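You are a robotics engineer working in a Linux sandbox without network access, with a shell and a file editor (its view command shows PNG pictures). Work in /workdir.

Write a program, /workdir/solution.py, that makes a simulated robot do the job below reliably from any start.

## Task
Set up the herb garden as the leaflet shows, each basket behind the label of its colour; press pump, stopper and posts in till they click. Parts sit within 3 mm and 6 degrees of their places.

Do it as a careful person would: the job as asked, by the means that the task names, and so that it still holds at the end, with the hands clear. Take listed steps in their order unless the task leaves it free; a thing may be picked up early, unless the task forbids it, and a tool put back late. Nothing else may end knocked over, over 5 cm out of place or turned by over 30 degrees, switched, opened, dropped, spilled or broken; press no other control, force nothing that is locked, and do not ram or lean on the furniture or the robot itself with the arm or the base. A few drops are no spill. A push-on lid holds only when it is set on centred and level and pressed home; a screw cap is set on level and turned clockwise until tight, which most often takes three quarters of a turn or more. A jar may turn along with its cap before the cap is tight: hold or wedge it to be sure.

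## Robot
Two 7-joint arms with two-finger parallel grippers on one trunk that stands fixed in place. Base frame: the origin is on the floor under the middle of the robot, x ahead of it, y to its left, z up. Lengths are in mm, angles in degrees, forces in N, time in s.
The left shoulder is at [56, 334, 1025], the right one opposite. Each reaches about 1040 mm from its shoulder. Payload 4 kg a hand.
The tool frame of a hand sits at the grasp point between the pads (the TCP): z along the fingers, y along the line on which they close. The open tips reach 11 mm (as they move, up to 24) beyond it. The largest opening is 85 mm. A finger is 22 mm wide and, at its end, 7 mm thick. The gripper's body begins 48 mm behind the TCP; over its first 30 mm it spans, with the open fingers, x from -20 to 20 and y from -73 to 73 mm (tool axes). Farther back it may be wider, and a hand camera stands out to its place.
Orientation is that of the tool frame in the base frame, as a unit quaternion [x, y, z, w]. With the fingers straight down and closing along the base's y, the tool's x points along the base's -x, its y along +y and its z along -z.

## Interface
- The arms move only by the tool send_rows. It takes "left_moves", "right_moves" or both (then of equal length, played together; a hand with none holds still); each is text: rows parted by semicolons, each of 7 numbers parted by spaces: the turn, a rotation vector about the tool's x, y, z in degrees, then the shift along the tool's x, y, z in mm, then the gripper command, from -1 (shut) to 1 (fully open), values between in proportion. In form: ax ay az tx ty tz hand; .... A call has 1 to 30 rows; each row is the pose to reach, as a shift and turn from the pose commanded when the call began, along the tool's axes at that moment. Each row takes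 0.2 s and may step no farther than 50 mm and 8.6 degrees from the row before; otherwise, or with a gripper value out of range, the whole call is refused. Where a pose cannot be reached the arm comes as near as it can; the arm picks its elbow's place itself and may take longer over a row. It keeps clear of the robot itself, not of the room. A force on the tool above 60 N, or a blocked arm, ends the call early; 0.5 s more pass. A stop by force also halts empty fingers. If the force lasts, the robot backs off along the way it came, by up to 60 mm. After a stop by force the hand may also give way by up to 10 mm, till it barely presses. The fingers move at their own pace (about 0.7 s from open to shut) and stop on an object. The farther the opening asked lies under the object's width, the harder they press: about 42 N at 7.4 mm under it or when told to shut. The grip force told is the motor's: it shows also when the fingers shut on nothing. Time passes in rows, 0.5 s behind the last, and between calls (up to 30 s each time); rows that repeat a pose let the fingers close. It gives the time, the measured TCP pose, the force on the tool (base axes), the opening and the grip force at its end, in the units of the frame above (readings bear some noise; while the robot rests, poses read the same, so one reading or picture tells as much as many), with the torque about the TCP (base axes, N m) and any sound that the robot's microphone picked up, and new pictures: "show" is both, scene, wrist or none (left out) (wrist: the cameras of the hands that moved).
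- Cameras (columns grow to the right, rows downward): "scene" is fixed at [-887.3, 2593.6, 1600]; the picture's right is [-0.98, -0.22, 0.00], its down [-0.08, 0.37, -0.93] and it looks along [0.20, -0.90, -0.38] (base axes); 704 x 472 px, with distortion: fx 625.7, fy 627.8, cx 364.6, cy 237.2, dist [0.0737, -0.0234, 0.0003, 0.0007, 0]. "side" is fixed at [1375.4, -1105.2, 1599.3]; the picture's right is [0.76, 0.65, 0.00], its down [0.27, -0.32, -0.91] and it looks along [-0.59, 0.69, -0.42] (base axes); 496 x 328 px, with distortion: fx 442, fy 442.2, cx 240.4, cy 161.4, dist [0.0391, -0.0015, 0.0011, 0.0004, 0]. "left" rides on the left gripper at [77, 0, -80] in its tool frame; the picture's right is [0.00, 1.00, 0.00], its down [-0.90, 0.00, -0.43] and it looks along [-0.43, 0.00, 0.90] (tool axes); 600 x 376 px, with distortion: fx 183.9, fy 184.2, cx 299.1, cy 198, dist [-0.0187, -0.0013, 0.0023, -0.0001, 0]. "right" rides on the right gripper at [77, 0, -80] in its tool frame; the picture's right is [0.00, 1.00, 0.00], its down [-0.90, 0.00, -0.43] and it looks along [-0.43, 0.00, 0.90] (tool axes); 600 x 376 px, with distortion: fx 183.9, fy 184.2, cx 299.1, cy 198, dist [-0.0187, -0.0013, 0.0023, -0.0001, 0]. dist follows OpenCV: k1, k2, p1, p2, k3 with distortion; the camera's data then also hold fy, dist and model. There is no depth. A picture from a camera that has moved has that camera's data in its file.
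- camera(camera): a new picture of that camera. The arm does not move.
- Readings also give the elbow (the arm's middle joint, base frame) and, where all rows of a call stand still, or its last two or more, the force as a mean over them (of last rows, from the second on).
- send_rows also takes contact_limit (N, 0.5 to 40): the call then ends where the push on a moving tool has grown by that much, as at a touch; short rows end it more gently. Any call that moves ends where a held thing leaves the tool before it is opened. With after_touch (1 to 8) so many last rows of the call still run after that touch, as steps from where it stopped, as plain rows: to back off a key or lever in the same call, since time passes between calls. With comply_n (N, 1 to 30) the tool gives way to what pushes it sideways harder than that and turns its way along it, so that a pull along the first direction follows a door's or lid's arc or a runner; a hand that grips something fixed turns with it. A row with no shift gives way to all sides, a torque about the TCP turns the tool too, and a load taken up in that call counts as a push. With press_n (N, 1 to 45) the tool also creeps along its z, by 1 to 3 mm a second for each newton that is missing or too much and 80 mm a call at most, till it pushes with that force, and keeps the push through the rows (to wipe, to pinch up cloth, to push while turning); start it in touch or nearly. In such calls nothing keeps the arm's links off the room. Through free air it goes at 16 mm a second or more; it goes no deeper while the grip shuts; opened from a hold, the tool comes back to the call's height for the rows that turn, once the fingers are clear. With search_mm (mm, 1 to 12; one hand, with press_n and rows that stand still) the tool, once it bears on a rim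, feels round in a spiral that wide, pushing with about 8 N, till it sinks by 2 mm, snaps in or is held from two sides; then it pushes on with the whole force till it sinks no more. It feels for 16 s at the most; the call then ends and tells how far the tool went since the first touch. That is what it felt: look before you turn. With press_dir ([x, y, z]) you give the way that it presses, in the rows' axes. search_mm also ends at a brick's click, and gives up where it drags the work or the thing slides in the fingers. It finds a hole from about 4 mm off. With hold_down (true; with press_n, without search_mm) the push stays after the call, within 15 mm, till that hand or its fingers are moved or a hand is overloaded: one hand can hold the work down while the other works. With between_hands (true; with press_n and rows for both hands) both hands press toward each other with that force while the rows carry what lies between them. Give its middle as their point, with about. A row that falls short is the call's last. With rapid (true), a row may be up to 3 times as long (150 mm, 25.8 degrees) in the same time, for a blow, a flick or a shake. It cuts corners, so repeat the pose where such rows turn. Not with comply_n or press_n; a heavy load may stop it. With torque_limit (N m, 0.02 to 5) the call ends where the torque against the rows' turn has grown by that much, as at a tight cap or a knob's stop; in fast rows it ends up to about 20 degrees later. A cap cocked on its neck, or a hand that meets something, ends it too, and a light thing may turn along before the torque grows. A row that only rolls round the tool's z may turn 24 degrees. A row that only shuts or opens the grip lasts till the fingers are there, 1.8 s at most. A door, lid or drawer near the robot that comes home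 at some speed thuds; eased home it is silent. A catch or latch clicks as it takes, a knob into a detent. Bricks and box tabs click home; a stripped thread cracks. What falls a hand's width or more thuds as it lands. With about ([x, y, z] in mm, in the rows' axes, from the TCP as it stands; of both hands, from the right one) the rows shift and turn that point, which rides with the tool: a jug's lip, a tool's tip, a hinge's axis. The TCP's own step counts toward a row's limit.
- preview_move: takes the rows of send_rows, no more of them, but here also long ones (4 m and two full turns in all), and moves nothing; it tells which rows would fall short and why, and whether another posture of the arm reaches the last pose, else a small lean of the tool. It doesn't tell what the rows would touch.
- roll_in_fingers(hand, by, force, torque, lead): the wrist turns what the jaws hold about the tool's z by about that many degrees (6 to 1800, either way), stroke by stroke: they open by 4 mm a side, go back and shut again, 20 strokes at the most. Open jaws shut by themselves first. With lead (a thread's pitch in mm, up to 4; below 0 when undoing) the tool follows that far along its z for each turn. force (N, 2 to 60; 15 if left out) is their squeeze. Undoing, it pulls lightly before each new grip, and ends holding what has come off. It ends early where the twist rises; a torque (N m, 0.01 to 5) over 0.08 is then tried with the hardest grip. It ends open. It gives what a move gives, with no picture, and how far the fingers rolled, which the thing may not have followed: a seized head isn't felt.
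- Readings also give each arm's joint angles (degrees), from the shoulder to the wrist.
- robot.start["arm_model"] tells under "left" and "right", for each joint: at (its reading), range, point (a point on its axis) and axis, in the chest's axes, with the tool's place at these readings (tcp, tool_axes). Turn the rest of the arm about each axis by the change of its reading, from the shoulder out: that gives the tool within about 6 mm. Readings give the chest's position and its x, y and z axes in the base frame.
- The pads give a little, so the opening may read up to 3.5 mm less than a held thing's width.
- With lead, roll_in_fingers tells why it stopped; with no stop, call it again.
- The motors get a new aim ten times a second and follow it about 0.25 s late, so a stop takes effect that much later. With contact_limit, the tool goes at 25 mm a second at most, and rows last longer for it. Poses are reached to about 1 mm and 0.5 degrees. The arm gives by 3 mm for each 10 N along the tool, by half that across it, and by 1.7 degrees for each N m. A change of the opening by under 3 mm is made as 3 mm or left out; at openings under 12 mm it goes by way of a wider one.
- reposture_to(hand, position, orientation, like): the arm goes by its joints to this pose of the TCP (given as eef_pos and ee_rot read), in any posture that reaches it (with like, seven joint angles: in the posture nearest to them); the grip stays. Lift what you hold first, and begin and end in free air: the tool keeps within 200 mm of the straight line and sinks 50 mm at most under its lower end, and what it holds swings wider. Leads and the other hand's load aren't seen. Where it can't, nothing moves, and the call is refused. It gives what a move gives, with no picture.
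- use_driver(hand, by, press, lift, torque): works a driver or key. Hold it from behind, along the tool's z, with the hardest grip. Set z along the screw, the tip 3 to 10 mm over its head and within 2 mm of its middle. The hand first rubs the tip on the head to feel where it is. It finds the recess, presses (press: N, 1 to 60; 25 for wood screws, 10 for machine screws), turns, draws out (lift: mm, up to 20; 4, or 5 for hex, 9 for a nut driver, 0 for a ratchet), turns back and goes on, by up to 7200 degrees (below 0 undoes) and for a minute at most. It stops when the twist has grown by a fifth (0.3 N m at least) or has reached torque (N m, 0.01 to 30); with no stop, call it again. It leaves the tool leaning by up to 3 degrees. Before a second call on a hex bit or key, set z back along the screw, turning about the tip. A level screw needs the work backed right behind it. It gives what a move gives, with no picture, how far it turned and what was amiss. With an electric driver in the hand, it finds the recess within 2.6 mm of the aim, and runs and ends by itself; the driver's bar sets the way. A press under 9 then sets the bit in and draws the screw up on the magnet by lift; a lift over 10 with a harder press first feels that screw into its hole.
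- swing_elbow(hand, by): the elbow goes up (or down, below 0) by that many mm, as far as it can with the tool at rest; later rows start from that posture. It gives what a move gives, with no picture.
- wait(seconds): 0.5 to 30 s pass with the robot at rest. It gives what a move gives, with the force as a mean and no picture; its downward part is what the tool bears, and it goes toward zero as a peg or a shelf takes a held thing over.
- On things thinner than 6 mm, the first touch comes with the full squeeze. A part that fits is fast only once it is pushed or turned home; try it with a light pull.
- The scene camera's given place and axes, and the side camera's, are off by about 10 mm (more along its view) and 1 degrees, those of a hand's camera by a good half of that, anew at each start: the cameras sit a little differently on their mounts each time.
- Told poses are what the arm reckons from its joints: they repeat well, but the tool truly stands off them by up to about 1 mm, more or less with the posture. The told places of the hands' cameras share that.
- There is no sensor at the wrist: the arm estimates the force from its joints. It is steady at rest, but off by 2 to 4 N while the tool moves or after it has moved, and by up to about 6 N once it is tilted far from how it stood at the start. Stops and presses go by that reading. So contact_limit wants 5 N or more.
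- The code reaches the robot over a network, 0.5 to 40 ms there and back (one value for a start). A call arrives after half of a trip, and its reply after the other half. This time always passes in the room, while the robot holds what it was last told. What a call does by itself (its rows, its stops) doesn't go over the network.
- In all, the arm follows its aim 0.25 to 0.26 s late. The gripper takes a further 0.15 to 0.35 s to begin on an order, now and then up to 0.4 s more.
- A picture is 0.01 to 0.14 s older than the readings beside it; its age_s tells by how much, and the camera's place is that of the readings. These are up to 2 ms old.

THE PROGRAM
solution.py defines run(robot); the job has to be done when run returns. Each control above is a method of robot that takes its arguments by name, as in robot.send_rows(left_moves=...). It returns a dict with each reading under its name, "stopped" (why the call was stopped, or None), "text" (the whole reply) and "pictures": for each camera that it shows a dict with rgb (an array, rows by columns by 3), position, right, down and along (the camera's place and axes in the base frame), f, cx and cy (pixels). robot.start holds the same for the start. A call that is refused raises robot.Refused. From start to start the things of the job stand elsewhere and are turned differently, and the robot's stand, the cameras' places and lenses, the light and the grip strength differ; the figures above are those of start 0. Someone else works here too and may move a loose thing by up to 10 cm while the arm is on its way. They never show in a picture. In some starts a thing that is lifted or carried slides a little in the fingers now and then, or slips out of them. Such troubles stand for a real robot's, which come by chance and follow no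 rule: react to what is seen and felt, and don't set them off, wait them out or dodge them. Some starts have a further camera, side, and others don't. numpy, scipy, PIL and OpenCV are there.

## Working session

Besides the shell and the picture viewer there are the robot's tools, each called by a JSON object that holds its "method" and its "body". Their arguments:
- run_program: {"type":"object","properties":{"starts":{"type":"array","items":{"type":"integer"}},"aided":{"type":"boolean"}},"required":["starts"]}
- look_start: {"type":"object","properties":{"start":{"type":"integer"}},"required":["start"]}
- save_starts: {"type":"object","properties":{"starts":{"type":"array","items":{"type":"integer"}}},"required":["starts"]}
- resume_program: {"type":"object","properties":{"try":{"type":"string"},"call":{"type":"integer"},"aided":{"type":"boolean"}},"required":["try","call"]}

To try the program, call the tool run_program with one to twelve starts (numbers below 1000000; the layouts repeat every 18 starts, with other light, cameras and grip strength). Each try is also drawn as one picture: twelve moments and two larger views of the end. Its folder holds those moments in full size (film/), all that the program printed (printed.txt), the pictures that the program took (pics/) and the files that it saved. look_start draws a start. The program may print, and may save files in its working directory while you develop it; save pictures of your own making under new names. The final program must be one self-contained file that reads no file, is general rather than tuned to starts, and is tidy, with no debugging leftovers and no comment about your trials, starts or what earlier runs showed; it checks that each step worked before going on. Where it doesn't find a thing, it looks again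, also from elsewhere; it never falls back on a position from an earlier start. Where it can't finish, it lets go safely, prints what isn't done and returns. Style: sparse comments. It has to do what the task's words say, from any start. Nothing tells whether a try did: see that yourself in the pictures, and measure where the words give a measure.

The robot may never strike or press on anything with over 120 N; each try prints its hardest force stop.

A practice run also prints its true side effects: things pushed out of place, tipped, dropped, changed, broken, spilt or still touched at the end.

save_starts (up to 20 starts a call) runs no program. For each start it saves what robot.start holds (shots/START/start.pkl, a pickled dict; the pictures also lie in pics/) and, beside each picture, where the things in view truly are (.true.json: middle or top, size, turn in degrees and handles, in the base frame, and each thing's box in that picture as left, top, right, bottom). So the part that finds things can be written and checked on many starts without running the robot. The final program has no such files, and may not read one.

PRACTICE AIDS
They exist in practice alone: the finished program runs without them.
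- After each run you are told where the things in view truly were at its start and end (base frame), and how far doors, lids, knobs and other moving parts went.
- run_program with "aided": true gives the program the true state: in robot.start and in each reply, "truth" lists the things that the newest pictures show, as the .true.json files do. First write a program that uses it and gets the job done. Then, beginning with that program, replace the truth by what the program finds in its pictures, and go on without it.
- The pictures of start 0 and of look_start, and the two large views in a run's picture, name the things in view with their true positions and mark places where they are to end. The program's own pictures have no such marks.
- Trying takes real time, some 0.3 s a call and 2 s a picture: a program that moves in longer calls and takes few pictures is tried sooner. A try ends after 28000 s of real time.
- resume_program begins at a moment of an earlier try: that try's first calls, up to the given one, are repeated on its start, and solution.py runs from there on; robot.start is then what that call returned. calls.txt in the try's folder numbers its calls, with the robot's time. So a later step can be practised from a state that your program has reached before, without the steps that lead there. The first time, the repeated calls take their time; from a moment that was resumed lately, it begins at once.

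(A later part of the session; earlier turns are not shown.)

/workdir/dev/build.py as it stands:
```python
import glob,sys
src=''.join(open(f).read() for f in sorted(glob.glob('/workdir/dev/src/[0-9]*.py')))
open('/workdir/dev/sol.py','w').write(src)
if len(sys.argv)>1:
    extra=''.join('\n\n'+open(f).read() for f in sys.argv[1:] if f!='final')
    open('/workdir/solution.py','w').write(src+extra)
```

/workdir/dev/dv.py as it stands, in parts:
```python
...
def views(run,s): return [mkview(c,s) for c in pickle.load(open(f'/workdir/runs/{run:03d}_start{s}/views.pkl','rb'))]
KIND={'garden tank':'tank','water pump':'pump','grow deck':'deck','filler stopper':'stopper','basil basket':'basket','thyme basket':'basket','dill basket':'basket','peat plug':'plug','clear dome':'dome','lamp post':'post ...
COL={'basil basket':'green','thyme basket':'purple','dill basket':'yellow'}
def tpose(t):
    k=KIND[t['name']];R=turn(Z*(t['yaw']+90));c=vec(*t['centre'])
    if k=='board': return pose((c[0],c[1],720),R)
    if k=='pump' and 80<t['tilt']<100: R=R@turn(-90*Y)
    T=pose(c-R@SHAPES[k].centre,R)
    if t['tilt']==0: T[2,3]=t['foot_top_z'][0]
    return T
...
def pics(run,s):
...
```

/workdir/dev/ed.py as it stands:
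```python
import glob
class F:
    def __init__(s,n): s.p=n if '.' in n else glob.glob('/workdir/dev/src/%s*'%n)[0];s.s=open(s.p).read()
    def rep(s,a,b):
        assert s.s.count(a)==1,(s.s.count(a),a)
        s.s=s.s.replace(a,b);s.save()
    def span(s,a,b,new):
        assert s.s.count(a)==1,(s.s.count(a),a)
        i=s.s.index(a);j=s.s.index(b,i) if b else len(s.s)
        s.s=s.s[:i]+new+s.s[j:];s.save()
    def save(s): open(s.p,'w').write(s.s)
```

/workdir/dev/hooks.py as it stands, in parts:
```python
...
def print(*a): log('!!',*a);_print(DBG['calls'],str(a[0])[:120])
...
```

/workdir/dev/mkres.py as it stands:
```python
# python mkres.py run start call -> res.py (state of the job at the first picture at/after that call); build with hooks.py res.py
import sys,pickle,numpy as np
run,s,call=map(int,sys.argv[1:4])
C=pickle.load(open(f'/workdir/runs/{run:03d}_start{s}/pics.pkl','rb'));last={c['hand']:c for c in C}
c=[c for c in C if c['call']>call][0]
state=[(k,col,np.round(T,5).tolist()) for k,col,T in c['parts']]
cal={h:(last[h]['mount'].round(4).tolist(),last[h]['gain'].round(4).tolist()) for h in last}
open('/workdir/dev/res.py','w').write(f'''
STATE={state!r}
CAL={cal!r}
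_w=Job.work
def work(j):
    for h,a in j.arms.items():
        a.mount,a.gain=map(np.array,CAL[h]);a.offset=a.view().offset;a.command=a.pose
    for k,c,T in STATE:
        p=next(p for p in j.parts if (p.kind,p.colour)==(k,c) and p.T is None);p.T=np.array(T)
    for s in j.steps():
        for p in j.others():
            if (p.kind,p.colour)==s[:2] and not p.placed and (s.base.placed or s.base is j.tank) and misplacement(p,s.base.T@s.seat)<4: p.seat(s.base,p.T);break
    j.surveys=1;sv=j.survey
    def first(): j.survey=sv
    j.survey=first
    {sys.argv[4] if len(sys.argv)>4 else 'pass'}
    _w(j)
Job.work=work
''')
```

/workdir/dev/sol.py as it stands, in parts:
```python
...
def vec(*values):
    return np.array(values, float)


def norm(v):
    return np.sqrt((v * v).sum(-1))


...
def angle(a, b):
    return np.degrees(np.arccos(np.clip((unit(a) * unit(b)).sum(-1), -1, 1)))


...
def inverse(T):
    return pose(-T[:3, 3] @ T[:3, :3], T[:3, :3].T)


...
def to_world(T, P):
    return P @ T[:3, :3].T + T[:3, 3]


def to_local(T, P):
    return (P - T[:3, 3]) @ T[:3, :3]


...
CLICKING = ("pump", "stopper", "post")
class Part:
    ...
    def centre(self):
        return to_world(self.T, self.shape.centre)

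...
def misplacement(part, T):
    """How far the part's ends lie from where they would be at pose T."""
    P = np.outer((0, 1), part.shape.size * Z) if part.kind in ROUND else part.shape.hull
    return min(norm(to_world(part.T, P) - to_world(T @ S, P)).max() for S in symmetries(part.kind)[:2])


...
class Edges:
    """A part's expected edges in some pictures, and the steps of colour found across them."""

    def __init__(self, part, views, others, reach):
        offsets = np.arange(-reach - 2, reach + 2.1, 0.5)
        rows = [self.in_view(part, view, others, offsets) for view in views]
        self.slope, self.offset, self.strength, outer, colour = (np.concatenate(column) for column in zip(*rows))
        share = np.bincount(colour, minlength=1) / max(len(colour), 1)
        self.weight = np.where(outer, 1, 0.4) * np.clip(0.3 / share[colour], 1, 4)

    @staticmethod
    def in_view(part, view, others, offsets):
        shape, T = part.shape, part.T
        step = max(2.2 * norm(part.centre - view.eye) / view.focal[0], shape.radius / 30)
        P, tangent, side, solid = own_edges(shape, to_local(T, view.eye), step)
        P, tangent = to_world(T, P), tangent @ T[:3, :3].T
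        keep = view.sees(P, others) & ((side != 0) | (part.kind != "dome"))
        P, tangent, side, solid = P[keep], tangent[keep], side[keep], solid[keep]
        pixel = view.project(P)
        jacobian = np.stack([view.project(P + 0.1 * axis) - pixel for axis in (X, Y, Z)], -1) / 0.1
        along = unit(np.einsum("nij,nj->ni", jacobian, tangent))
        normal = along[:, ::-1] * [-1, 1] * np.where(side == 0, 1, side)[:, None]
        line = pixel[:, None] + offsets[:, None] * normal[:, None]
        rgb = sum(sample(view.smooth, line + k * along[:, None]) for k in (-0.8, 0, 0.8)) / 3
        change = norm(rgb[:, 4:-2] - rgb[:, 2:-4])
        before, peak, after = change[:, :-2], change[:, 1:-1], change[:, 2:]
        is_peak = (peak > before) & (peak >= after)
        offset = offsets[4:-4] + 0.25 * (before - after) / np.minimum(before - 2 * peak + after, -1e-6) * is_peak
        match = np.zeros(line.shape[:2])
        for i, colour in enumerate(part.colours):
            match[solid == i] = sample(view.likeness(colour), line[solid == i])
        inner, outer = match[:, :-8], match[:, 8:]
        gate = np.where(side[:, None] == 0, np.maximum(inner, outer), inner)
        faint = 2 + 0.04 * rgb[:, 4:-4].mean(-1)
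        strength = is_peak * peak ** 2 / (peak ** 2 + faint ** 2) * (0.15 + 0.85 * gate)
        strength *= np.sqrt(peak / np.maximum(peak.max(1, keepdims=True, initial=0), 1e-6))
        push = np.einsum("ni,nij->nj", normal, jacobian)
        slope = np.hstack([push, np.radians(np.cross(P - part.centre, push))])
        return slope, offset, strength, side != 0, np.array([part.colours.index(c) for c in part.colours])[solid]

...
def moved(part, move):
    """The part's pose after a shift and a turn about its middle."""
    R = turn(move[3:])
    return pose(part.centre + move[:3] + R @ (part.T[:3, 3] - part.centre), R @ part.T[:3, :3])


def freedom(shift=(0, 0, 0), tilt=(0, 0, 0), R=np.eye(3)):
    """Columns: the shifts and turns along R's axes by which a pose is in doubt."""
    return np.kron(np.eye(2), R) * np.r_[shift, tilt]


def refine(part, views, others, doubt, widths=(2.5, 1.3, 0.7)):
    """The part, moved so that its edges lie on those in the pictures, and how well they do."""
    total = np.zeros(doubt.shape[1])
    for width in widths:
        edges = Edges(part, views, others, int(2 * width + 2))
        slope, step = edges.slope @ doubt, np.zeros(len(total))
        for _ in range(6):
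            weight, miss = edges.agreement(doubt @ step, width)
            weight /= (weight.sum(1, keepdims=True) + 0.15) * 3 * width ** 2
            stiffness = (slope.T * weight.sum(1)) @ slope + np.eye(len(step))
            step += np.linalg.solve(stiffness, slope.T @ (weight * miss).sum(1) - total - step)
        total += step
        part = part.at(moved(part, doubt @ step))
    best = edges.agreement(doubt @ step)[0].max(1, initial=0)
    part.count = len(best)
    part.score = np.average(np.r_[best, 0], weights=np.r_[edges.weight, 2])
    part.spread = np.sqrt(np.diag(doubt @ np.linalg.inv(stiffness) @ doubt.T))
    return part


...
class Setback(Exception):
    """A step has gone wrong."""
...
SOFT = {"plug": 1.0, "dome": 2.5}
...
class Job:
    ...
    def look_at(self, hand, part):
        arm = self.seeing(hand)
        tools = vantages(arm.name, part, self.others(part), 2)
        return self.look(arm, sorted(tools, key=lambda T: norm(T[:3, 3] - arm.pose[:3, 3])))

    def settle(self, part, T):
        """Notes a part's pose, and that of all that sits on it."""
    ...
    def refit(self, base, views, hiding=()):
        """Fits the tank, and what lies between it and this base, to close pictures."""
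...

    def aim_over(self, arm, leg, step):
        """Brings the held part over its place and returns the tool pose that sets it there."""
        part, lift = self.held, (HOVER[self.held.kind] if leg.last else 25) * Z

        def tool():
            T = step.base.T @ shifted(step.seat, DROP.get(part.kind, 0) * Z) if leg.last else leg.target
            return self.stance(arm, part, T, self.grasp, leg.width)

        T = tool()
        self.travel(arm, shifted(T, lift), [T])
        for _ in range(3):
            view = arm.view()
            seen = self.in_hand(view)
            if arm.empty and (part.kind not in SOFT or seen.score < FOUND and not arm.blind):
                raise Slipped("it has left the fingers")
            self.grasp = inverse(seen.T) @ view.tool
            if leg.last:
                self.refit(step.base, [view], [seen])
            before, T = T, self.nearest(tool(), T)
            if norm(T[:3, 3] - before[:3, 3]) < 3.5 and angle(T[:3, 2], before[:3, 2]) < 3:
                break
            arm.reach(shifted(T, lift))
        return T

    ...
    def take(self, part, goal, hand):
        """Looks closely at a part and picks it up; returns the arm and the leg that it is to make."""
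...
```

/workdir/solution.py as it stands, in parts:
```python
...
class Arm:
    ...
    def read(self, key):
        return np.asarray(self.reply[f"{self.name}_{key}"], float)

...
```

```bash
cd /workdir/dev && python - <<'E'
from ed import F
f=F('50')
f.span('''    """A part's expected edges in some pictures''','''        self.slope, self.offset''','''    """The expected edges of some parts that move as one, and the steps of colour found across them."""

    def __init__(self, parts, views, others, reach):
        offsets = np.arange(-reach - 2, reach + 2.1, 0.5)
        rows = [self.in_view(part, parts[0].centre, view, [*others, *(other for other in parts if other is not part)], offsets)
                for part in parts for view in views]
''')
f.rep("def in_view(part, view, others, offsets):","def in_view(part, pivot, view, others, offsets):")
f.rep("np.cross(P - part.centre, push)","np.cross(P - pivot, push)")
f.span('''def refine(''','''        slope, step = edges''','''def refine(part, views, others, doubt, widths=(2.5, 1.3, 0.7), riders=()):
    """The part, moved with its riders so that their edges lie on those in the pictures, and how well they do."""
    total, start = np.zeros(doubt.shape[1]), inverse(part.T)
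    for width in widths:
        edges = Edges([part, *(rider.at(part.T @ start @ rider.T) for rider in riders)], views, others, int(2 * width + 2))
''')
E
cat > t_joint.py <<'E'
from dv import *
rng=np.random.default_rng(0)
E=collections.defaultdict(list)
for run,s in [(33,23),(33,27),(33,28),(33,34),(33,47),(35,22),(35,25),(35,32),(35,38),(35,53),(35,74)]:
    V=pics(run,s)
    for i,v in enumerate(V):
        tr=[t for t in v.truth if t['name']=='garden tank']
        tank=[p for p in v.parts if p.kind=='tank']
        if not tr or not tank: continue
        tank=tank[0];on=[p for p in v.parts if p.kind in('deck','post','bar') and norm(p.centre-tank.centre)<160 and abs(to_local(tank.T,p.centre)[0])<8 and p.centre[2]>790]
        if v.tag=='aim_over' and v.held and v.held.kind in('post','basket','dome','bar') and norm(v.held.centre[:2]-tank.centre[:2])<140: W=[v];kind=v.held.kind;hid=[v.held]
        elif v.tag=='look' and i+1<len(V) and V[i-1].tag=='aim_over' and V[i-1].held.kind=='bar': W=V[i:i+2];kind='conf';hid=[p for p in on if p.kind=='bar'];on=[p for p in on if p.kind!='bar']
        else: continue
        if kind in('basket','dome') and i%3: continue
        true=tpose(tr[0]);res=[]
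        d=np.r_[rng.normal(0,1.2,2),0,0,0,rng.normal(0,.4)]
        T0=moved(tank,d);M=T0@inverse(tank.T)
        P=[p if p is tank else p.at(M@p.T) if abs(to_local(tank.T,p.centre)[0])<60 and abs(to_local(tank.T,p.centre)[1])<130 else p for p in v.parts]
        ON=[P[v.parts.index(p)] for p in on];HID=[P[v.parts.index(p)] for p in hid if p in v.parts]
        for riders in ([],ON):
            others=[p for p in P if p is not tank and p not in riders and p not in HID]+hid
            t=time.time()
            fits=[refine(tank.at(T0),W,others,freedom((3,3,1.5),Z),w,riders) for w in [(1,.7),(2,1,.7),(4,2,1,.7)]]
            fit=max(fits,key=lambda f:f.score-.02*max(norm(f.centre-tank.at(T0).centre)-3,0))
            at=vec(0,119*np.sign(v.held.centre[1]-tank.centre[1]),65) if kind=='post' else vec(0,119,65)
            e=to_world(fit.T,at)-to_world(tank.T,at)
            res.append((e,fit.score,fit.count,time.time()-t))
            E[kind,len(riders)>0].append(norm(e[:2]))
        if kind in('post','conf','bar'): print(s,i,kind,*['%s %.2f/%d %.1fs'%r for r in res],sep='  ')
for k in E: print(k,len(E[k]),np.percentile(E[k],[50,80,95,100]))
E
python t_joint.py
```

```text
23  89  post  [-0.12  0.39  0.39] 0.91/41 0.1s  [-0.05  0.3   0.32] 0.70/185 0.2s
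23  93  post  [ 0.32 -0.42 -0.31] 0.87/50 0.1s  [ 0.61  0.2  -0.31] 0.64/391 0.6s
23  97  bar  [ 0.05  1.14 -0.07] 0.69/5 0.1s  [-0.16  1.14 -0.07] 0.63/17 0.6s
23  98  conf  [ 0.2   0.35 -0.01] 0.80/72 0.2s  [ 0.63  0.35 -0.31] 0.44/677 1.3s
27  92  post  [1.25 0.77 0.44] 0.51/84 0.1s  [-0.76 -0.12 -0.07] 0.60/195 0.2s
27  96  post  [ 1.36 -0.64 -0.  ] 0.64/94 0.1s  [ 0.32 -0.14 -1.07] 0.57/364 0.6s
27  100  bar  [-0.43  1.25 -0.03] 0.68/5 0.1s  [-1.11  1.27 -0.07] 0.51/18 0.6s
27  101  conf  [ 3.16 -0.01  0.2 ] 0.43/159 0.2s  [-0.2   0.07 -0.33] 0.36/721 1.2s
28  105  post  [-0.07  0.81 -0.39] 0.58/39 0.1s  [-0.29  0.18 -0.51] 0.70/176 0.2s
28  109  post  [ 0.81 -0.4   0.52] 0.59/71 0.1s  [ 0.09 -0.27 -0.03] 0.64/387 0.6s
28  113  bar  [-1.19  0.79  0.01] 0.31/15 0.1s  [-0.88  0.7   0.  ] 0.41/26 0.6s
28  114  conf  [ 0.39  0.38 -0.72] 0.52/159 0.2s  [ 0.89  0.16 -1.01] 0.47/672 1.2s
34  90  post  [0.77 0.03 0.2 ] 0.69/23 0.1s  [ 0.77 -0.14  0.26] 0.70/109 0.2s
34  91  post  [-0.12 -0.27  0.07] 0.48/29 0.1s  [ 0.4   0.09 -0.7 ] 0.72/97 0.2s
34  95  post  [ 0.79 -0.02 -0.49] 0.58/84 0.1s  [ 0.5   0.44 -0.48] 0.67/408 0.6s
34  99  bar  [-0.9   0.15  0.29] 0.34/21 0.1s  [ 0.89 -0.19  0.29] 0.34/67 0.6s
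34  100  conf  [0.25 0.36 0.23] 0.58/120 0.2s  [0.49 0.71 0.09] 0.50/609 1.3s
47  114  post  [0.57 0.97 0.73] 0.78/53 0.1s  [-0.07  0.83  0.53] 0.81/184 0.2s
47  118  post  [ 0.84 -0.79 -0.97] 0.63/92 0.1s  [ 1.57 -0.43 -1.2 ] 0.61/431 0.6s
47  122  bar  [-0.53 -0.7   0.21] 0.68/12 0.1s  [-0.3  -0.69  0.24] 0.38/63 0.6s
47  123  conf  [0.22 0.36 0.2 ] 0.86/76 0.2s  [0.58 0.23 0.03] 0.45/591 1.2s
22  92  post  [1.8  0.23 0.72] 0.84/58 0.1s  [ 1.09 -0.29  0.16] 0.67/281 0.2s
22  96  post  [-1.2  -0.01 -0.57] 0.53/72 0.1s  [ 0.39 -0.28 -0.03] 0.55/439 0.6s
22  100  bar  [ 0.52 -0.33  0.28] 0.44/27 0.1s  [ 3.77 -0.13  0.17] 0.52/51 0.6s
22  101  conf  [ 0.1  -0.8  -0.19] 0.66/99 0.2s  [ 1.03 -0.26 -1.11] 0.40/605 1.2s
25  96  post  [0.74 0.85 0.11] 0.82/16 0.1s  [-0.42 -0.02 -0.06] 0.46/96 0.2s
25  100  post  [ 2.27 -0.73 -0.36] 0.61/96 0.1s  [ 2.05 -0.3  -0.87] 0.59/417 0.5s
25  104  bar  [-1.47 -0.25 -0.12] 0.58/6 0.1s  [-1.01 -0.45 -0.39] 0.41/49 0.6s
25  105  conf  [-2.06 -0.01 -1.76] 0.61/141 0.2s  [-1.66  0.12 -2.78] 0.52/595 1.2s
32  87  post  [-1.37  1.11  0.4 ] 0.63/22 0.1s  [-1.27  0.42 -0.42] 0.62/85 0.2s
32  91  post  [-0.17 -0.36  0.32] 0.81/49 0.1s  [-0.73  0.09  0.14] 0.61/472 0.6s
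32  95  bar  [-0.02  0.63 -0.16] 0.49/33 0.1s  [ 1.79  0.63 -0.29] 0.52/35 0.6s
32  96  conf  [-0.33 -0.88 -0.41] 0.54/127 0.2s  [-0.47  0.09 -1.42] 0.45/596 1.2s
38  125  post  [0.32 1.02 0.78] 0.61/23 0.1s  [0.01 0.46 0.62] 0.52/93 0.2s
38  129  post  [ 1.71 -1.09 -0.56] 0.61/67 0.1s  [ 1.92 -0.48 -1.68] 0.54/429 0.6s
38  133  bar  [ 0.42 -0.99 -0.23] 0.71/6 0.1s  [ 2.06 -0.05 -0.25] 0.75/24 0.6s
38  134  conf  [-0.55 -0.08 -0.37] 0.70/120 0.2s  [ 0.14  0.1  -0.6 ] 0.48/611 1.3s
53  99  post  [1.1  1.2  0.95] 0.67/32 0.1s  [0.7  0.86 0.77] 0.69/184 0.2s
53  103  post  [ 0.89 -0.57  0.2 ] 0.53/72 0.1s  [-0.21  0.17 -0.93] 0.56/381 0.6s
53  107  bar  [ 0.58 -0.06 -0.  ] 0.24/17 0.1s  [ 0.44 -0.06 -0.  ] 0.24/17 0.6s
53  108  conf  [ 4.08 -0.32 -0.56] 0.36/160 0.2s  [-0.41  0.11 -1.24] 0.38/716 1.3s
53  113  bar  [-0.02  0.69  0.01] 0.69/6 0.1s  [-1.99  1.13 -0.06] 0.62/16 0.6s
53  114  conf  [-7.31 -0.58 -0.35] 0.52/167 0.2s  [-6.56 -0.26 -0.33] 0.34/700 1.2s
74  87  post  [0.4  0.61 0.05] 0.69/21 0.1s  [-0.27  0.28  0.92] 0.64/126 0.2s
74  91  post  [-0.27 -0.47  0.12] 0.62/51 0.1s  [-0.08 -0.45 -0.59] 0.58/441 0.6s
74  95  bar  [ 0.27 -1.37 -0.01] 0.27/6 0.1s  [ 2.   -1.54 -0.39] 0.34/52 0.6s
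74  96  conf  [ 0.06 -1.06 -0.6 ] 0.39/120 0.2s  [-0.6  -0.5  -1.94] 0.41/557 1.2s
('post', False) 23 [1.07 1.58 2.01 2.39]
('post', True) 23 [0.64 1.12 1.94 2.07]
('bar', False) 12 [0.99 1.38 1.46 1.49]
('bar', True) 12 [1.42 2.24 3.08 3.77]
('conf', False) 12 [0.88 2.94 5.55 7.33]
('conf', True) 12 [0.75 1.03 3.87 6.57]
('basket', False) 14 [0.47 0.66 1.6  1.61]
('basket', True) 14 [0.49 0.7  1.35 1.35]
('dome', False) 17 [0.76 1.31 2.57 2.7 ]
('dome', True) 17 [0.75 2.02 2.46 2.63]
```

```bash
cd /workdir/dev && python - <<'E'
from ed import F
f=F('80')
f.span('''        others = [*self.others(base), *hiding]
''','''    def in_hand''','''        if base is self.tank:
            riders = [part for part in self.parts if part.placed and part.base is base]
            doubt, searches = freedom((3, 3, 1.5), Z), [(1, 0.7), (2, 1, 0.7), (4, 2, 1, 0.7)]
        else:
            riders, doubt, searches = [], freedom((1, 1, 0.5), 0.5 * Z), [(1, 0.7)]
        fits = [refine(base, views, [*self.others(base, *riders), *hiding], doubt, widths, riders) for widths in searches]
        fit = max(fits, key=lambda fit: fit.score - 0.02 * max(norm(fit.centre - base.centre) - 3, 0))
        if fit.score > 0.25 and fit.count > 40:
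            self.settle(base, fit.T)
        elif fit.count > 60 and base is self.tank:
            raise Setback("the tank is not where it was")

''')
f.rep('''            if leg.last:
                self.refit(step.base, [view], [seen])''','''            if leg.last and part.kind != "bar":
                self.refit(step.base, [view], [seen])''')
f.rep('''        beyond = 1.5 if self.held.kind in SOFT else 4
''','''        beyond = 1.5 if self.held.kind in SOFT else 4
        short = 4 if self.held.kind == "bar" else 0.6 * entry
''')
f.rep("- beyond < 0.6 * entry or arm.clicked","- beyond < short or arm.clicked")
f.rep("if misplacement(part, goal) < 5 and part.kind not in CLICKING","if misplacement(part, goal) < 8 and part.kind not in CLICKING")
f.rep('''        arm, leg = self.take(part, goal, leg.hand)
        if not leg.last:''','''        if part.kind == "bar":
            # Once in the hand, the bar hides the posts and the tank.
            self.refit(self.tank, self.look_at(leg.hand, self.tank))
        arm, leg = self.take(part, goal, leg.hand)
        if not leg.last:''')
f=F('60')
f.rep('''    return np.where(able & (angle(wrist - elbow, z) < 108), cost, np.inf)''','''    return np.where(able & (angle(wrist - elbow, z) < 108) & (np.abs(tools[..., 2, 1]) < 0.6), cost, np.inf)''')
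E
sed -i 's/p.seat(s.base,p.T);break/j.seat(p,s.base,p.T);break/' mkres.py; cat t_fall.py
```

```text
from dv import *
rng=np.random.default_rng(int(sys.argv[1]))
ATT={'pump':[(0,0),(0,90),(90,0),(0,143)],'stopper':[(0,0),(0,53),(0,117),(0,180)],'basket':[(0,0),(0,73),(0,180)],'plug':[(0,0),(0,85.6),(0,180)],'dome':[(0,0),(0,180)],'post':[(0,90)],'bar':[(0,0),(0,90),(0,180)],'deck':[(0,0),(0,167)]}
def job(layout,kind):
    if layout==14: layout=13
    j=Job(R0)
    for k,c,T in pickle.load(open(f'/workdir/tmp/det{layout}.pkl','rb')):
        next(p for p in j.parts if (p.kind,p.colour)==(k,c) and p.T is None).T=T
    skip=rng.integers(3 if kind in('basket','plug','dome') else 2 if kind=='post' else 1)
    for s in j.steps():
        p=next((p for p in j.others() if (p.kind,p.colour)==s[:2] and not p.placed),None)
        if p is None: return job((layout+1)%18,kind)
        if s.kind==kind:
            if not skip: return j,p,s
            skip-=1
        j.seat(p,s.base,s.base.T@s.seat)
def drop(j,p,att,region):
    for _ in range(300):
        R=turn(rng.uniform(0,360)*Z)@turn((*att,0));t=j.tank.T
        xy={'board':to_world(j.board.T,vec(rng.uniform(-135,135),rng.uniform(-420,420),12)),'table':vec(rng.uniform(490,860),rng.uniform(-520,520),TABLE_Z),
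            'tank':to_world(t,vec(rng.uniform(-40,40),rng.uniform(-90,90),6)),'deck':to_world(t,vec(rng.uniform(-45,45),rng.uniform(-100,100),69))}[region]
        T=pose(xy-R@p.shape.centre,R);T[2,3]=xy[2]-(p.shape.hull@R[2]).min();q=p.at(shifted(T,2*Z))
        if support_gap(q,j.others(p))>0.5: p.T=T;return True
for kind in sys.argv[3:]:
    kind,_,only=kind.partition(':')
    for att in ATT[kind][int(only or 0):]:
        for region in ['board','table']+(['tank'] if kind=='pump' else ['deck'] if kind in('stopper','basket','plug','dome') else []):
            out=[]
            for n in range(int(sys.argv[2])):
                j,p,s=job(rng.integers(18),kind);goal=s.base.T@s.seat
                if not drop(j,p,att,region): continue
                c=p.centre;r='L'
                for k in range(1,6):
                    leg=j.plan(p,goal)
                    if not leg:
                        alone=route(p,goal,[o for o in j.others(p) if o.placed or o.kind in('tank','board')])
                        r='(%s%d %d,%d y%d)'%('room' if alone else 'X',k,c[0],c[1]-j.tank.T[1,3],np.degrees(np.arctan2(p.T[1,2],p.T[0,2])));break
                    if leg.last: r=str(k);break
                    p.T=leg.target
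                    if abs(angle(p.T[:3,2],Z)-30)<1: p.T=pose((*p.T[:2,3],BOARD_Z))
                out.append(r)
            print(kind,att,region,' '.join(out),flush=True)
```

```bash
cd /workdir/dev && python build.py hooks.py && python -c "import ast;ast.parse(open('/workdir/solution.py').read())"
```

```text
(no output)
```

{"method": "run_program", "body": {"starts": [53,55,72,42,46,68], "aided": true}}

```text
start 53: the program ran to its end; ended at 1042 s after 675 calls; force stops 0; side effects: none; picture: runs/036_start53/film.png
truly, at the start (base frame, mm): grow deck middle [684.0, 394.0, 746.0], turned -35.0 degrees; basil basket middle [765.0, -225.0, 756.0], turned -90.0 degrees; peat plug middle [663.0, -111.0, 755.0], turned -150.0 degrees; clear dome middle [556.0, -146.0, 747.0], turned 108.0 degrees; thyme basket middle [787.0, -301.0, 756.0], turned -100.0 degrees; peat plug middle [852.0, -169.0, 743.0], turned 160.0 degrees; clear dome middle [626.0, -229.0, 747.0], turned 65.0 degrees; dill basket middle [765.0, -153.0, 756.0], turned -90.0 degrees; peat plug middle [615.0, -297.0, 755.0], turned 42.0 degrees; clear dome middle [625.0, -461.0, 735.0], turned -176.0 degrees; light bar middle [520.0, 215.0, 736.0], turned -91.0 degrees; water pump middle [598.0, 238.0, 745.0], turned 133.0 degrees; filler stopper middle [610.0, 151.0, 743.0], turned 96.0 degrees; lamp post middle [760.0, -363.0, 801.0], turned -90.0 degrees; lamp post middle [685.0, -363.0, 801.0], turned -90.0 degrees; garden board middle [670.0, 35.0, 735.0], turned -90.0 degrees
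truly, at the end (base frame, mm): grow deck middle [755.0, 35.0, 804.0], turned -90.0 degrees; basil basket middle [741.0, 99.0, 789.0], turned -76.0 degrees; peat plug middle [741.0, 99.0, 792.0], turned -150.0 degrees; clear dome middle [740.0, 99.0, 819.0], turned 124.0 degrees; thyme basket middle [741.0, 35.0, 789.0], turned -40.0 degrees; peat plug middle [742.0, -29.0, 792.0], turned 157.0 degrees; clear dome middle [742.0, 35.0, 819.0], turned 94.0 degrees; dill basket middle [742.0, -29.0, 789.0], turned -90.0 degrees; peat plug middle [741.0, 36.0, 792.0], turned 75.0 degrees; clear dome middle [742.0, -29.0, 819.0], turned 166.0 degrees; light bar middle [753.0, 36.0, 908.0], turned -90.0 degrees; water pump middle [777.0, 35.0, 756.0], turned 90.0 degrees; filler stopper middle [784.0, -29.0, 807.0], turned 66.0 degrees; lamp post middle [754.0, 154.0, 848.0], turned -60.0 degrees; lamp post middle [754.0, -84.0, 848.0], turned -75.0 degrees
675 The herb garden is set up.

start 55: the program ran to its end; ended at 1451 s after 1025 calls; force stops 0; side effects: none; picture: runs/036_start55/film.png
truly, at the start (base frame, mm): grow deck middle [755.0, 499.0, 746.0], turned -27.0 degrees; basil basket middle [765.0, -125.0, 756.0], turned -90.0 degrees; peat plug middle [649.0, -57.0, 755.0], turned -113.0 degrees; clear dome middle [584.0, 194.0, 747.0], turned -61.0 degrees; thyme basket middle [765.0, -197.0, 756.0], turned -90.0 degrees; peat plug middle [834.0, -128.0, 743.0], turned -126.0 degrees; clear dome middle [694.0, -317.0, 741.0], turned -11.0 degrees; dill basket middle [743.0, -59.0, 756.0], turned 63.0 degrees; peat plug middle [761.0, -330.0, 743.0], turned 2.0 degrees; clear dome middle [624.0, -235.0, 747.0], turned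 103.0 degrees; light bar middle [570.0, 405.0, 740.0], turned -90.0 degrees; water pump middle [665.0, 278.0, 745.0], turned 94.0 degrees; filler stopper middle [621.0, 354.0, 743.0], turned 86.0 degrees; lamp post middle [760.0, -263.0, 801.0], turned -90.0 degrees; lamp post middle [685.0, -263.0, 801.0], turned -90.0 degrees; garden board middle [670.0, 135.0, 735.0], turned -90.0 degrees
truly, at the end (base frame, mm): grow deck middle [753.0, 135.0, 804.0], turned -90.0 degrees; basil basket middle [740.0, 199.0, 789.0], turned -68.0 degrees; peat plug middle [740.0, 199.0, 792.0], turned -97.0 degrees; clear dome middle [740.0, 198.0, 819.0], turned -89.0 degrees; thyme basket middle [740.0, 135.0, 789.0], turned -32.0 degrees; peat plug middle [739.0, 135.0, 792.0], turned -98.0 degrees; clear dome middle [740.0, 136.0, 819.0], turned 79.0 degrees; dill basket middle [740.0, 71.0, 789.0], turned 64.0 degrees; peat plug middle [739.0, 71.0, 792.0], turned 3.0 degrees; clear dome middle [740.0, 71.0, 819.0], turned -100.0 degrees; light bar middle [754.0, 134.0, 908.0], turned 90.0 degrees; water pump middle [777.0, 135.0, 756.0], turned 90.0 degrees; filler stopper middle [782.0, 71.0, 807.0], turned 68.0 degrees; lamp post middle [754.0, 16.0, 848.0], turned -60.0 degrees; lamp post middle [754.0, 254.0, 848.0], turned -45.0 degrees
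67 pump: the pump has gone
483 dome: it has left the fingers
555 dome: it has left the fingers
705 dome: it has left the fingers
880 bar: it has left the fingers
1025 The herb garden is set up.

start 72: the program ran to its end; ended at 922 s after 696 calls; force stops 0; side effects: none; picture: runs/036_start72/film.png
truly, at the start (base frame, mm): grow deck middle [740.0, 415.0, 746.0], turned -90.0 degrees; basil basket middle [775.0, -112.0, 756.0], turned 5.0 degrees; peat plug middle [675.0, -82.0, 755.0], turned -13.0 degrees; clear dome middle [531.0, 56.0, 747.0], turned -124.0 degrees; thyme basket middle [765.0, -197.0, 756.0], turned -90.0 degrees; peat plug middle [850.0, -84.0, 743.0], turned -42.0 degrees; clear dome middle [640.0, -253.0, 747.0], turned -7.0 degrees; dill basket middle [765.0, -53.0, 756.0], turned -90.0 degrees; peat plug middle [685.0, -190.0, 755.0], turned -90.0 degrees; clear dome middle [639.0, -321.0, 735.0], turned 75.0 degrees; light bar middle [537.0, 251.0, 740.0], turned -81.0 degrees; water pump middle [639.0, 253.0, 745.0], turned 113.0 degrees; filler stopper middle [656.0, 460.0, 743.0], turned 152.0 degrees; lamp post middle [760.0, -263.0, 801.0], turned -90.0 degrees; lamp post middle [685.0, -263.0, 801.0], turned -90.0 degrees; garden board middle [670.0, 135.0, 735.0], turned -90.0 degrees
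truly, at the end (base frame, mm): grow deck middle [755.0, 134.0, 804.0], turned -90.0 degrees; basil basket middle [742.0, 198.0, 789.0], turned 20.0 degrees; peat plug middle [741.0, 198.0, 792.0], turned 0.0 degrees; clear dome middle [742.0, 198.0, 819.0], turned -169.0 degrees; thyme basket middle [742.0, 135.0, 789.0], turned -30.0 degrees; peat plug middle [742.0, 70.0, 792.0], turned -30.0 degrees; clear dome middle [742.0, 135.0, 819.0], turned 11.0 degrees; dill basket middle [742.0, 70.0, 789.0], turned -91.0 degrees; peat plug middle [741.0, 136.0, 792.0], turned -61.0 degrees; clear dome middle [742.0, 71.0, 819.0], turned 46.0 degrees; light bar middle [755.0, 136.0, 908.0], turned -90.0 degrees; water pump middle [777.0, 135.0, 756.0], turned 90.0 degrees; filler stopper middle [784.0, 70.0, 807.0], turned 122.0 degrees; lamp post middle [754.0, 16.0, 848.0], turned -60.0 degrees; lamp post middle [754.0, 254.0, 848.0], turned -44.0 degrees
459 dome: it has left the fingers
696 The herb garden is set up.

start 42: the program ran to its end; ended at 891 s after 658 calls; force stops 0; side effects: none; picture: runs/036_start42/film.png
truly, at the start (base frame, mm): grow deck middle [753.0, 359.0, 746.0], turned 36.0 degrees; basil basket middle [765.0, -275.0, 756.0], turned -90.0 degrees; peat plug middle [849.0, -139.0, 743.0], turned 146.0 degrees; clear dome middle [580.0, -164.0, 747.0], turned 116.0 degrees; thyme basket middle [765.0, -347.0, 756.0], turned -90.0 degrees; peat plug middle [664.0, -159.0, 755.0], turned -174.0 degrees; clear dome middle [628.0, -287.0, 747.0], turned 125.0 degrees; dill basket middle [765.0, -203.0, 756.0], turned -90.0 degrees; peat plug middle [703.0, -464.0, 743.0], turned 74.0 degrees; clear dome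 middle [609.0, -360.0, 747.0], turned -14.0 degrees; light bar middle [547.0, 283.0, 740.0], turned -98.0 degrees; water pump middle [573.0, -81.0, 745.0], turned -17.0 degrees; filler stopper middle [588.0, 66.0, 743.0], turned -31.0 degrees; lamp post middle [760.0, -413.0, 801.0], turned -90.0 degrees; lamp post middle [685.0, -413.0, 801.0], turned -90.0 degrees; garden board middle [670.0, -15.0, 735.0], turned -90.0 degrees
truly, at the end (base frame, mm): grow deck middle [754.0, -15.0, 804.0], turned -90.0 degrees; basil basket middle [740.0, 49.0, 789.0], turned -76.0 degrees; peat plug middle [740.0, -14.0, 792.0], turned 177.0 degrees; clear dome middle [740.0, 49.0, 819.0], turned 118.0 degrees; thyme basket middle [741.0, -15.0, 789.0], turned -45.0 degrees; peat plug middle [741.0, -79.0, 792.0], turned -128.0 degrees; clear dome middle [741.0, -15.0, 819.0], turned 157.0 degrees; dill basket middle [741.0, -79.0, 789.0], turned -105.0 degrees; peat plug middle [739.0, 49.0, 792.0], turned 58.0 degrees; clear dome middle [742.0, -78.0, 819.0], turned 31.0 degrees; light bar middle [753.0, -14.0, 908.0], turned -90.0 degrees; filler stopper middle [784.0, -79.0, 807.0], turned -46.0 degrees; lamp post middle [754.0, -134.0, 848.0], turned -75.0 degrees; lamp post middle [754.0, 104.0, 848.0], turned -60.0 degrees
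263 plug: the plug is not where it was
658 The herb garden is set up.

start 46: the program ran to its end; ended at 865 s after 660 calls; force stops 0; side effects: none; picture: runs/036_start46/film.png
truly, at the start (base frame, mm): grow deck middle [740.0, 315.0, 746.0], turned -90.0 degrees; basil basket middle [765.0, -225.0, 756.0], turned -90.0 degrees; peat plug middle [822.0, -150.0, 743.0], turned 25.0 degrees; clear dome middle [581.0, 100.0, 747.0], turned -62.0 degrees; thyme basket middle [765.0, -297.0, 756.0], turned -90.0 degrees; peat plug middle [654.0, -195.0, 755.0], turned -177.0 degrees; clear dome middle [595.0, -245.0, 747.0], turned -90.0 degrees; dill basket middle [765.0, -153.0, 756.0], turned -90.0 degrees; peat plug middle [613.0, -413.0, 743.0], turned 168.0 degrees; clear dome middle [595.0, -325.0, 747.0], turned -90.0 degrees; light bar middle [570.0, 305.0, 740.0], turned -90.0 degrees; water pump middle [648.0, 324.0, 745.0], turned 175.0 degrees; filler stopper middle [654.0, 371.0, 743.0], turned -177.0 degrees; lamp post middle [760.0, -363.0, 801.0], turned -90.0 degrees; lamp post middle [685.0, -363.0, 801.0], turned -90.0 degrees; garden board middle [670.0, 35.0, 735.0], turned -90.0 degrees
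truly, at the end (base frame, mm): grow deck middle [754.0, 35.0, 804.0], turned -90.0 degrees; basil basket middle [739.0, 99.0, 789.0], turned -74.0 degrees; peat plug middle [740.0, -28.0, 792.0], turned 23.0 degrees; clear dome middle [740.0, 98.0, 819.0], turned -61.0 degrees; thyme basket middle [739.0, 36.0, 789.0], turned -30.0 degrees; peat plug middle [739.0, 100.0, 792.0], turned -150.0 degrees; clear dome middle [740.0, 35.0, 819.0], turned -90.0 degrees; dill basket middle [740.0, -29.0, 789.0], turned -90.0 degrees; peat plug middle [740.0, 35.0, 792.0], turned -146.0 degrees; clear dome middle [740.0, -28.0, 819.0], turned -30.0 degrees; light bar middle [754.0, 36.0, 908.0], turned -90.0 degrees; water pump middle [777.0, 35.0, 756.0], turned 90.0 degrees; filler stopper middle [783.0, -29.0, 807.0], turned 167.0 degrees; lamp post middle [754.0, 154.0, 848.0], turned -60.0 degrees; lamp post middle [754.0, -84.0, 848.0], turned -75.0 degrees
457 dome: it has left the fingers
660 The herb garden is set up.

start 68: the program ran to its end; ended at 1318 s after 985 calls; force stops 1, the hardest at 61 N; side effects: none; picture: runs/036_start68/film.png
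truly, at the start (base frame, mm): grow deck middle [754.0, 439.0, 746.0], turned -11.0 degrees; basil basket middle [765.0, -175.0, 756.0], turned -90.0 degrees; peat plug middle [715.0, -142.0, 755.0], turned -74.0 degrees; clear dome middle [554.0, -200.0, 747.0], turned 7.0 degrees; thyme basket middle [765.0, -247.0, 756.0], turned -90.0 degrees; peat plug middle [855.0, -24.0, 743.0], turned 49.0 degrees; clear dome middle [722.0, -375.0, 735.0], turned -102.0 degrees; dill basket middle [765.0, -103.0, 756.0], turned -90.0 degrees; peat plug middle [635.0, -290.0, 755.0], turned -167.0 degrees; clear dome middle [632.0, -196.0, 747.0], turned 11.0 degrees; light bar middle [570.0, 355.0, 740.0], turned -90.0 degrees; water pump middle [566.0, 171.0, 745.0], turned -90.0 degrees; filler stopper middle [629.0, 328.0, 743.0], turned -161.0 degrees; lamp post middle [760.0, -313.0, 801.0], turned -90.0 degrees; lamp post middle [685.0, -313.0, 801.0], turned -90.0 degrees; garden board middle [670.0, 85.0, 735.0], turned -90.0 degrees
truly, at the end (base frame, mm): grow deck middle [754.0, 85.0, 804.0], turned -90.0 degrees; basil basket middle [741.0, 150.0, 789.0], turned -76.0 degrees; peat plug middle [740.0, 150.0, 792.0], turned -59.0 degrees; clear dome middle [742.0, 149.0, 819.0], turned 7.0 degrees; thyme basket middle [741.0, 86.0, 789.0], turned -31.0 degrees; peat plug middle [740.0, 22.0, 792.0], turned 62.0 degrees; clear dome middle [739.0, 22.0, 819.0], turned -131.0 degrees; dill basket middle [740.0, 22.0, 789.0], turned -74.0 degrees; peat plug middle [741.0, 85.0, 792.0], turned -123.0 degrees; clear dome middle [741.0, 86.0, 819.0], turned 11.0 degrees; light bar middle [754.0, 85.0, 908.0], turned 90.0 degrees; water pump middle [776.0,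 85.0, 756.0], turned 90.0 degrees; filler stopper middle [783.0, 21.0, 807.0], turned -172.0 degrees; lamp post middle [753.0, 204.0, 848.0], turned -59.0 degrees; lamp post middle [754.0, -34.0, 848.0], turned -60.0 degrees
141 pump: the pump does not go in
407 stopper: the stopper does not go in
985 The herb garden is set up.
```

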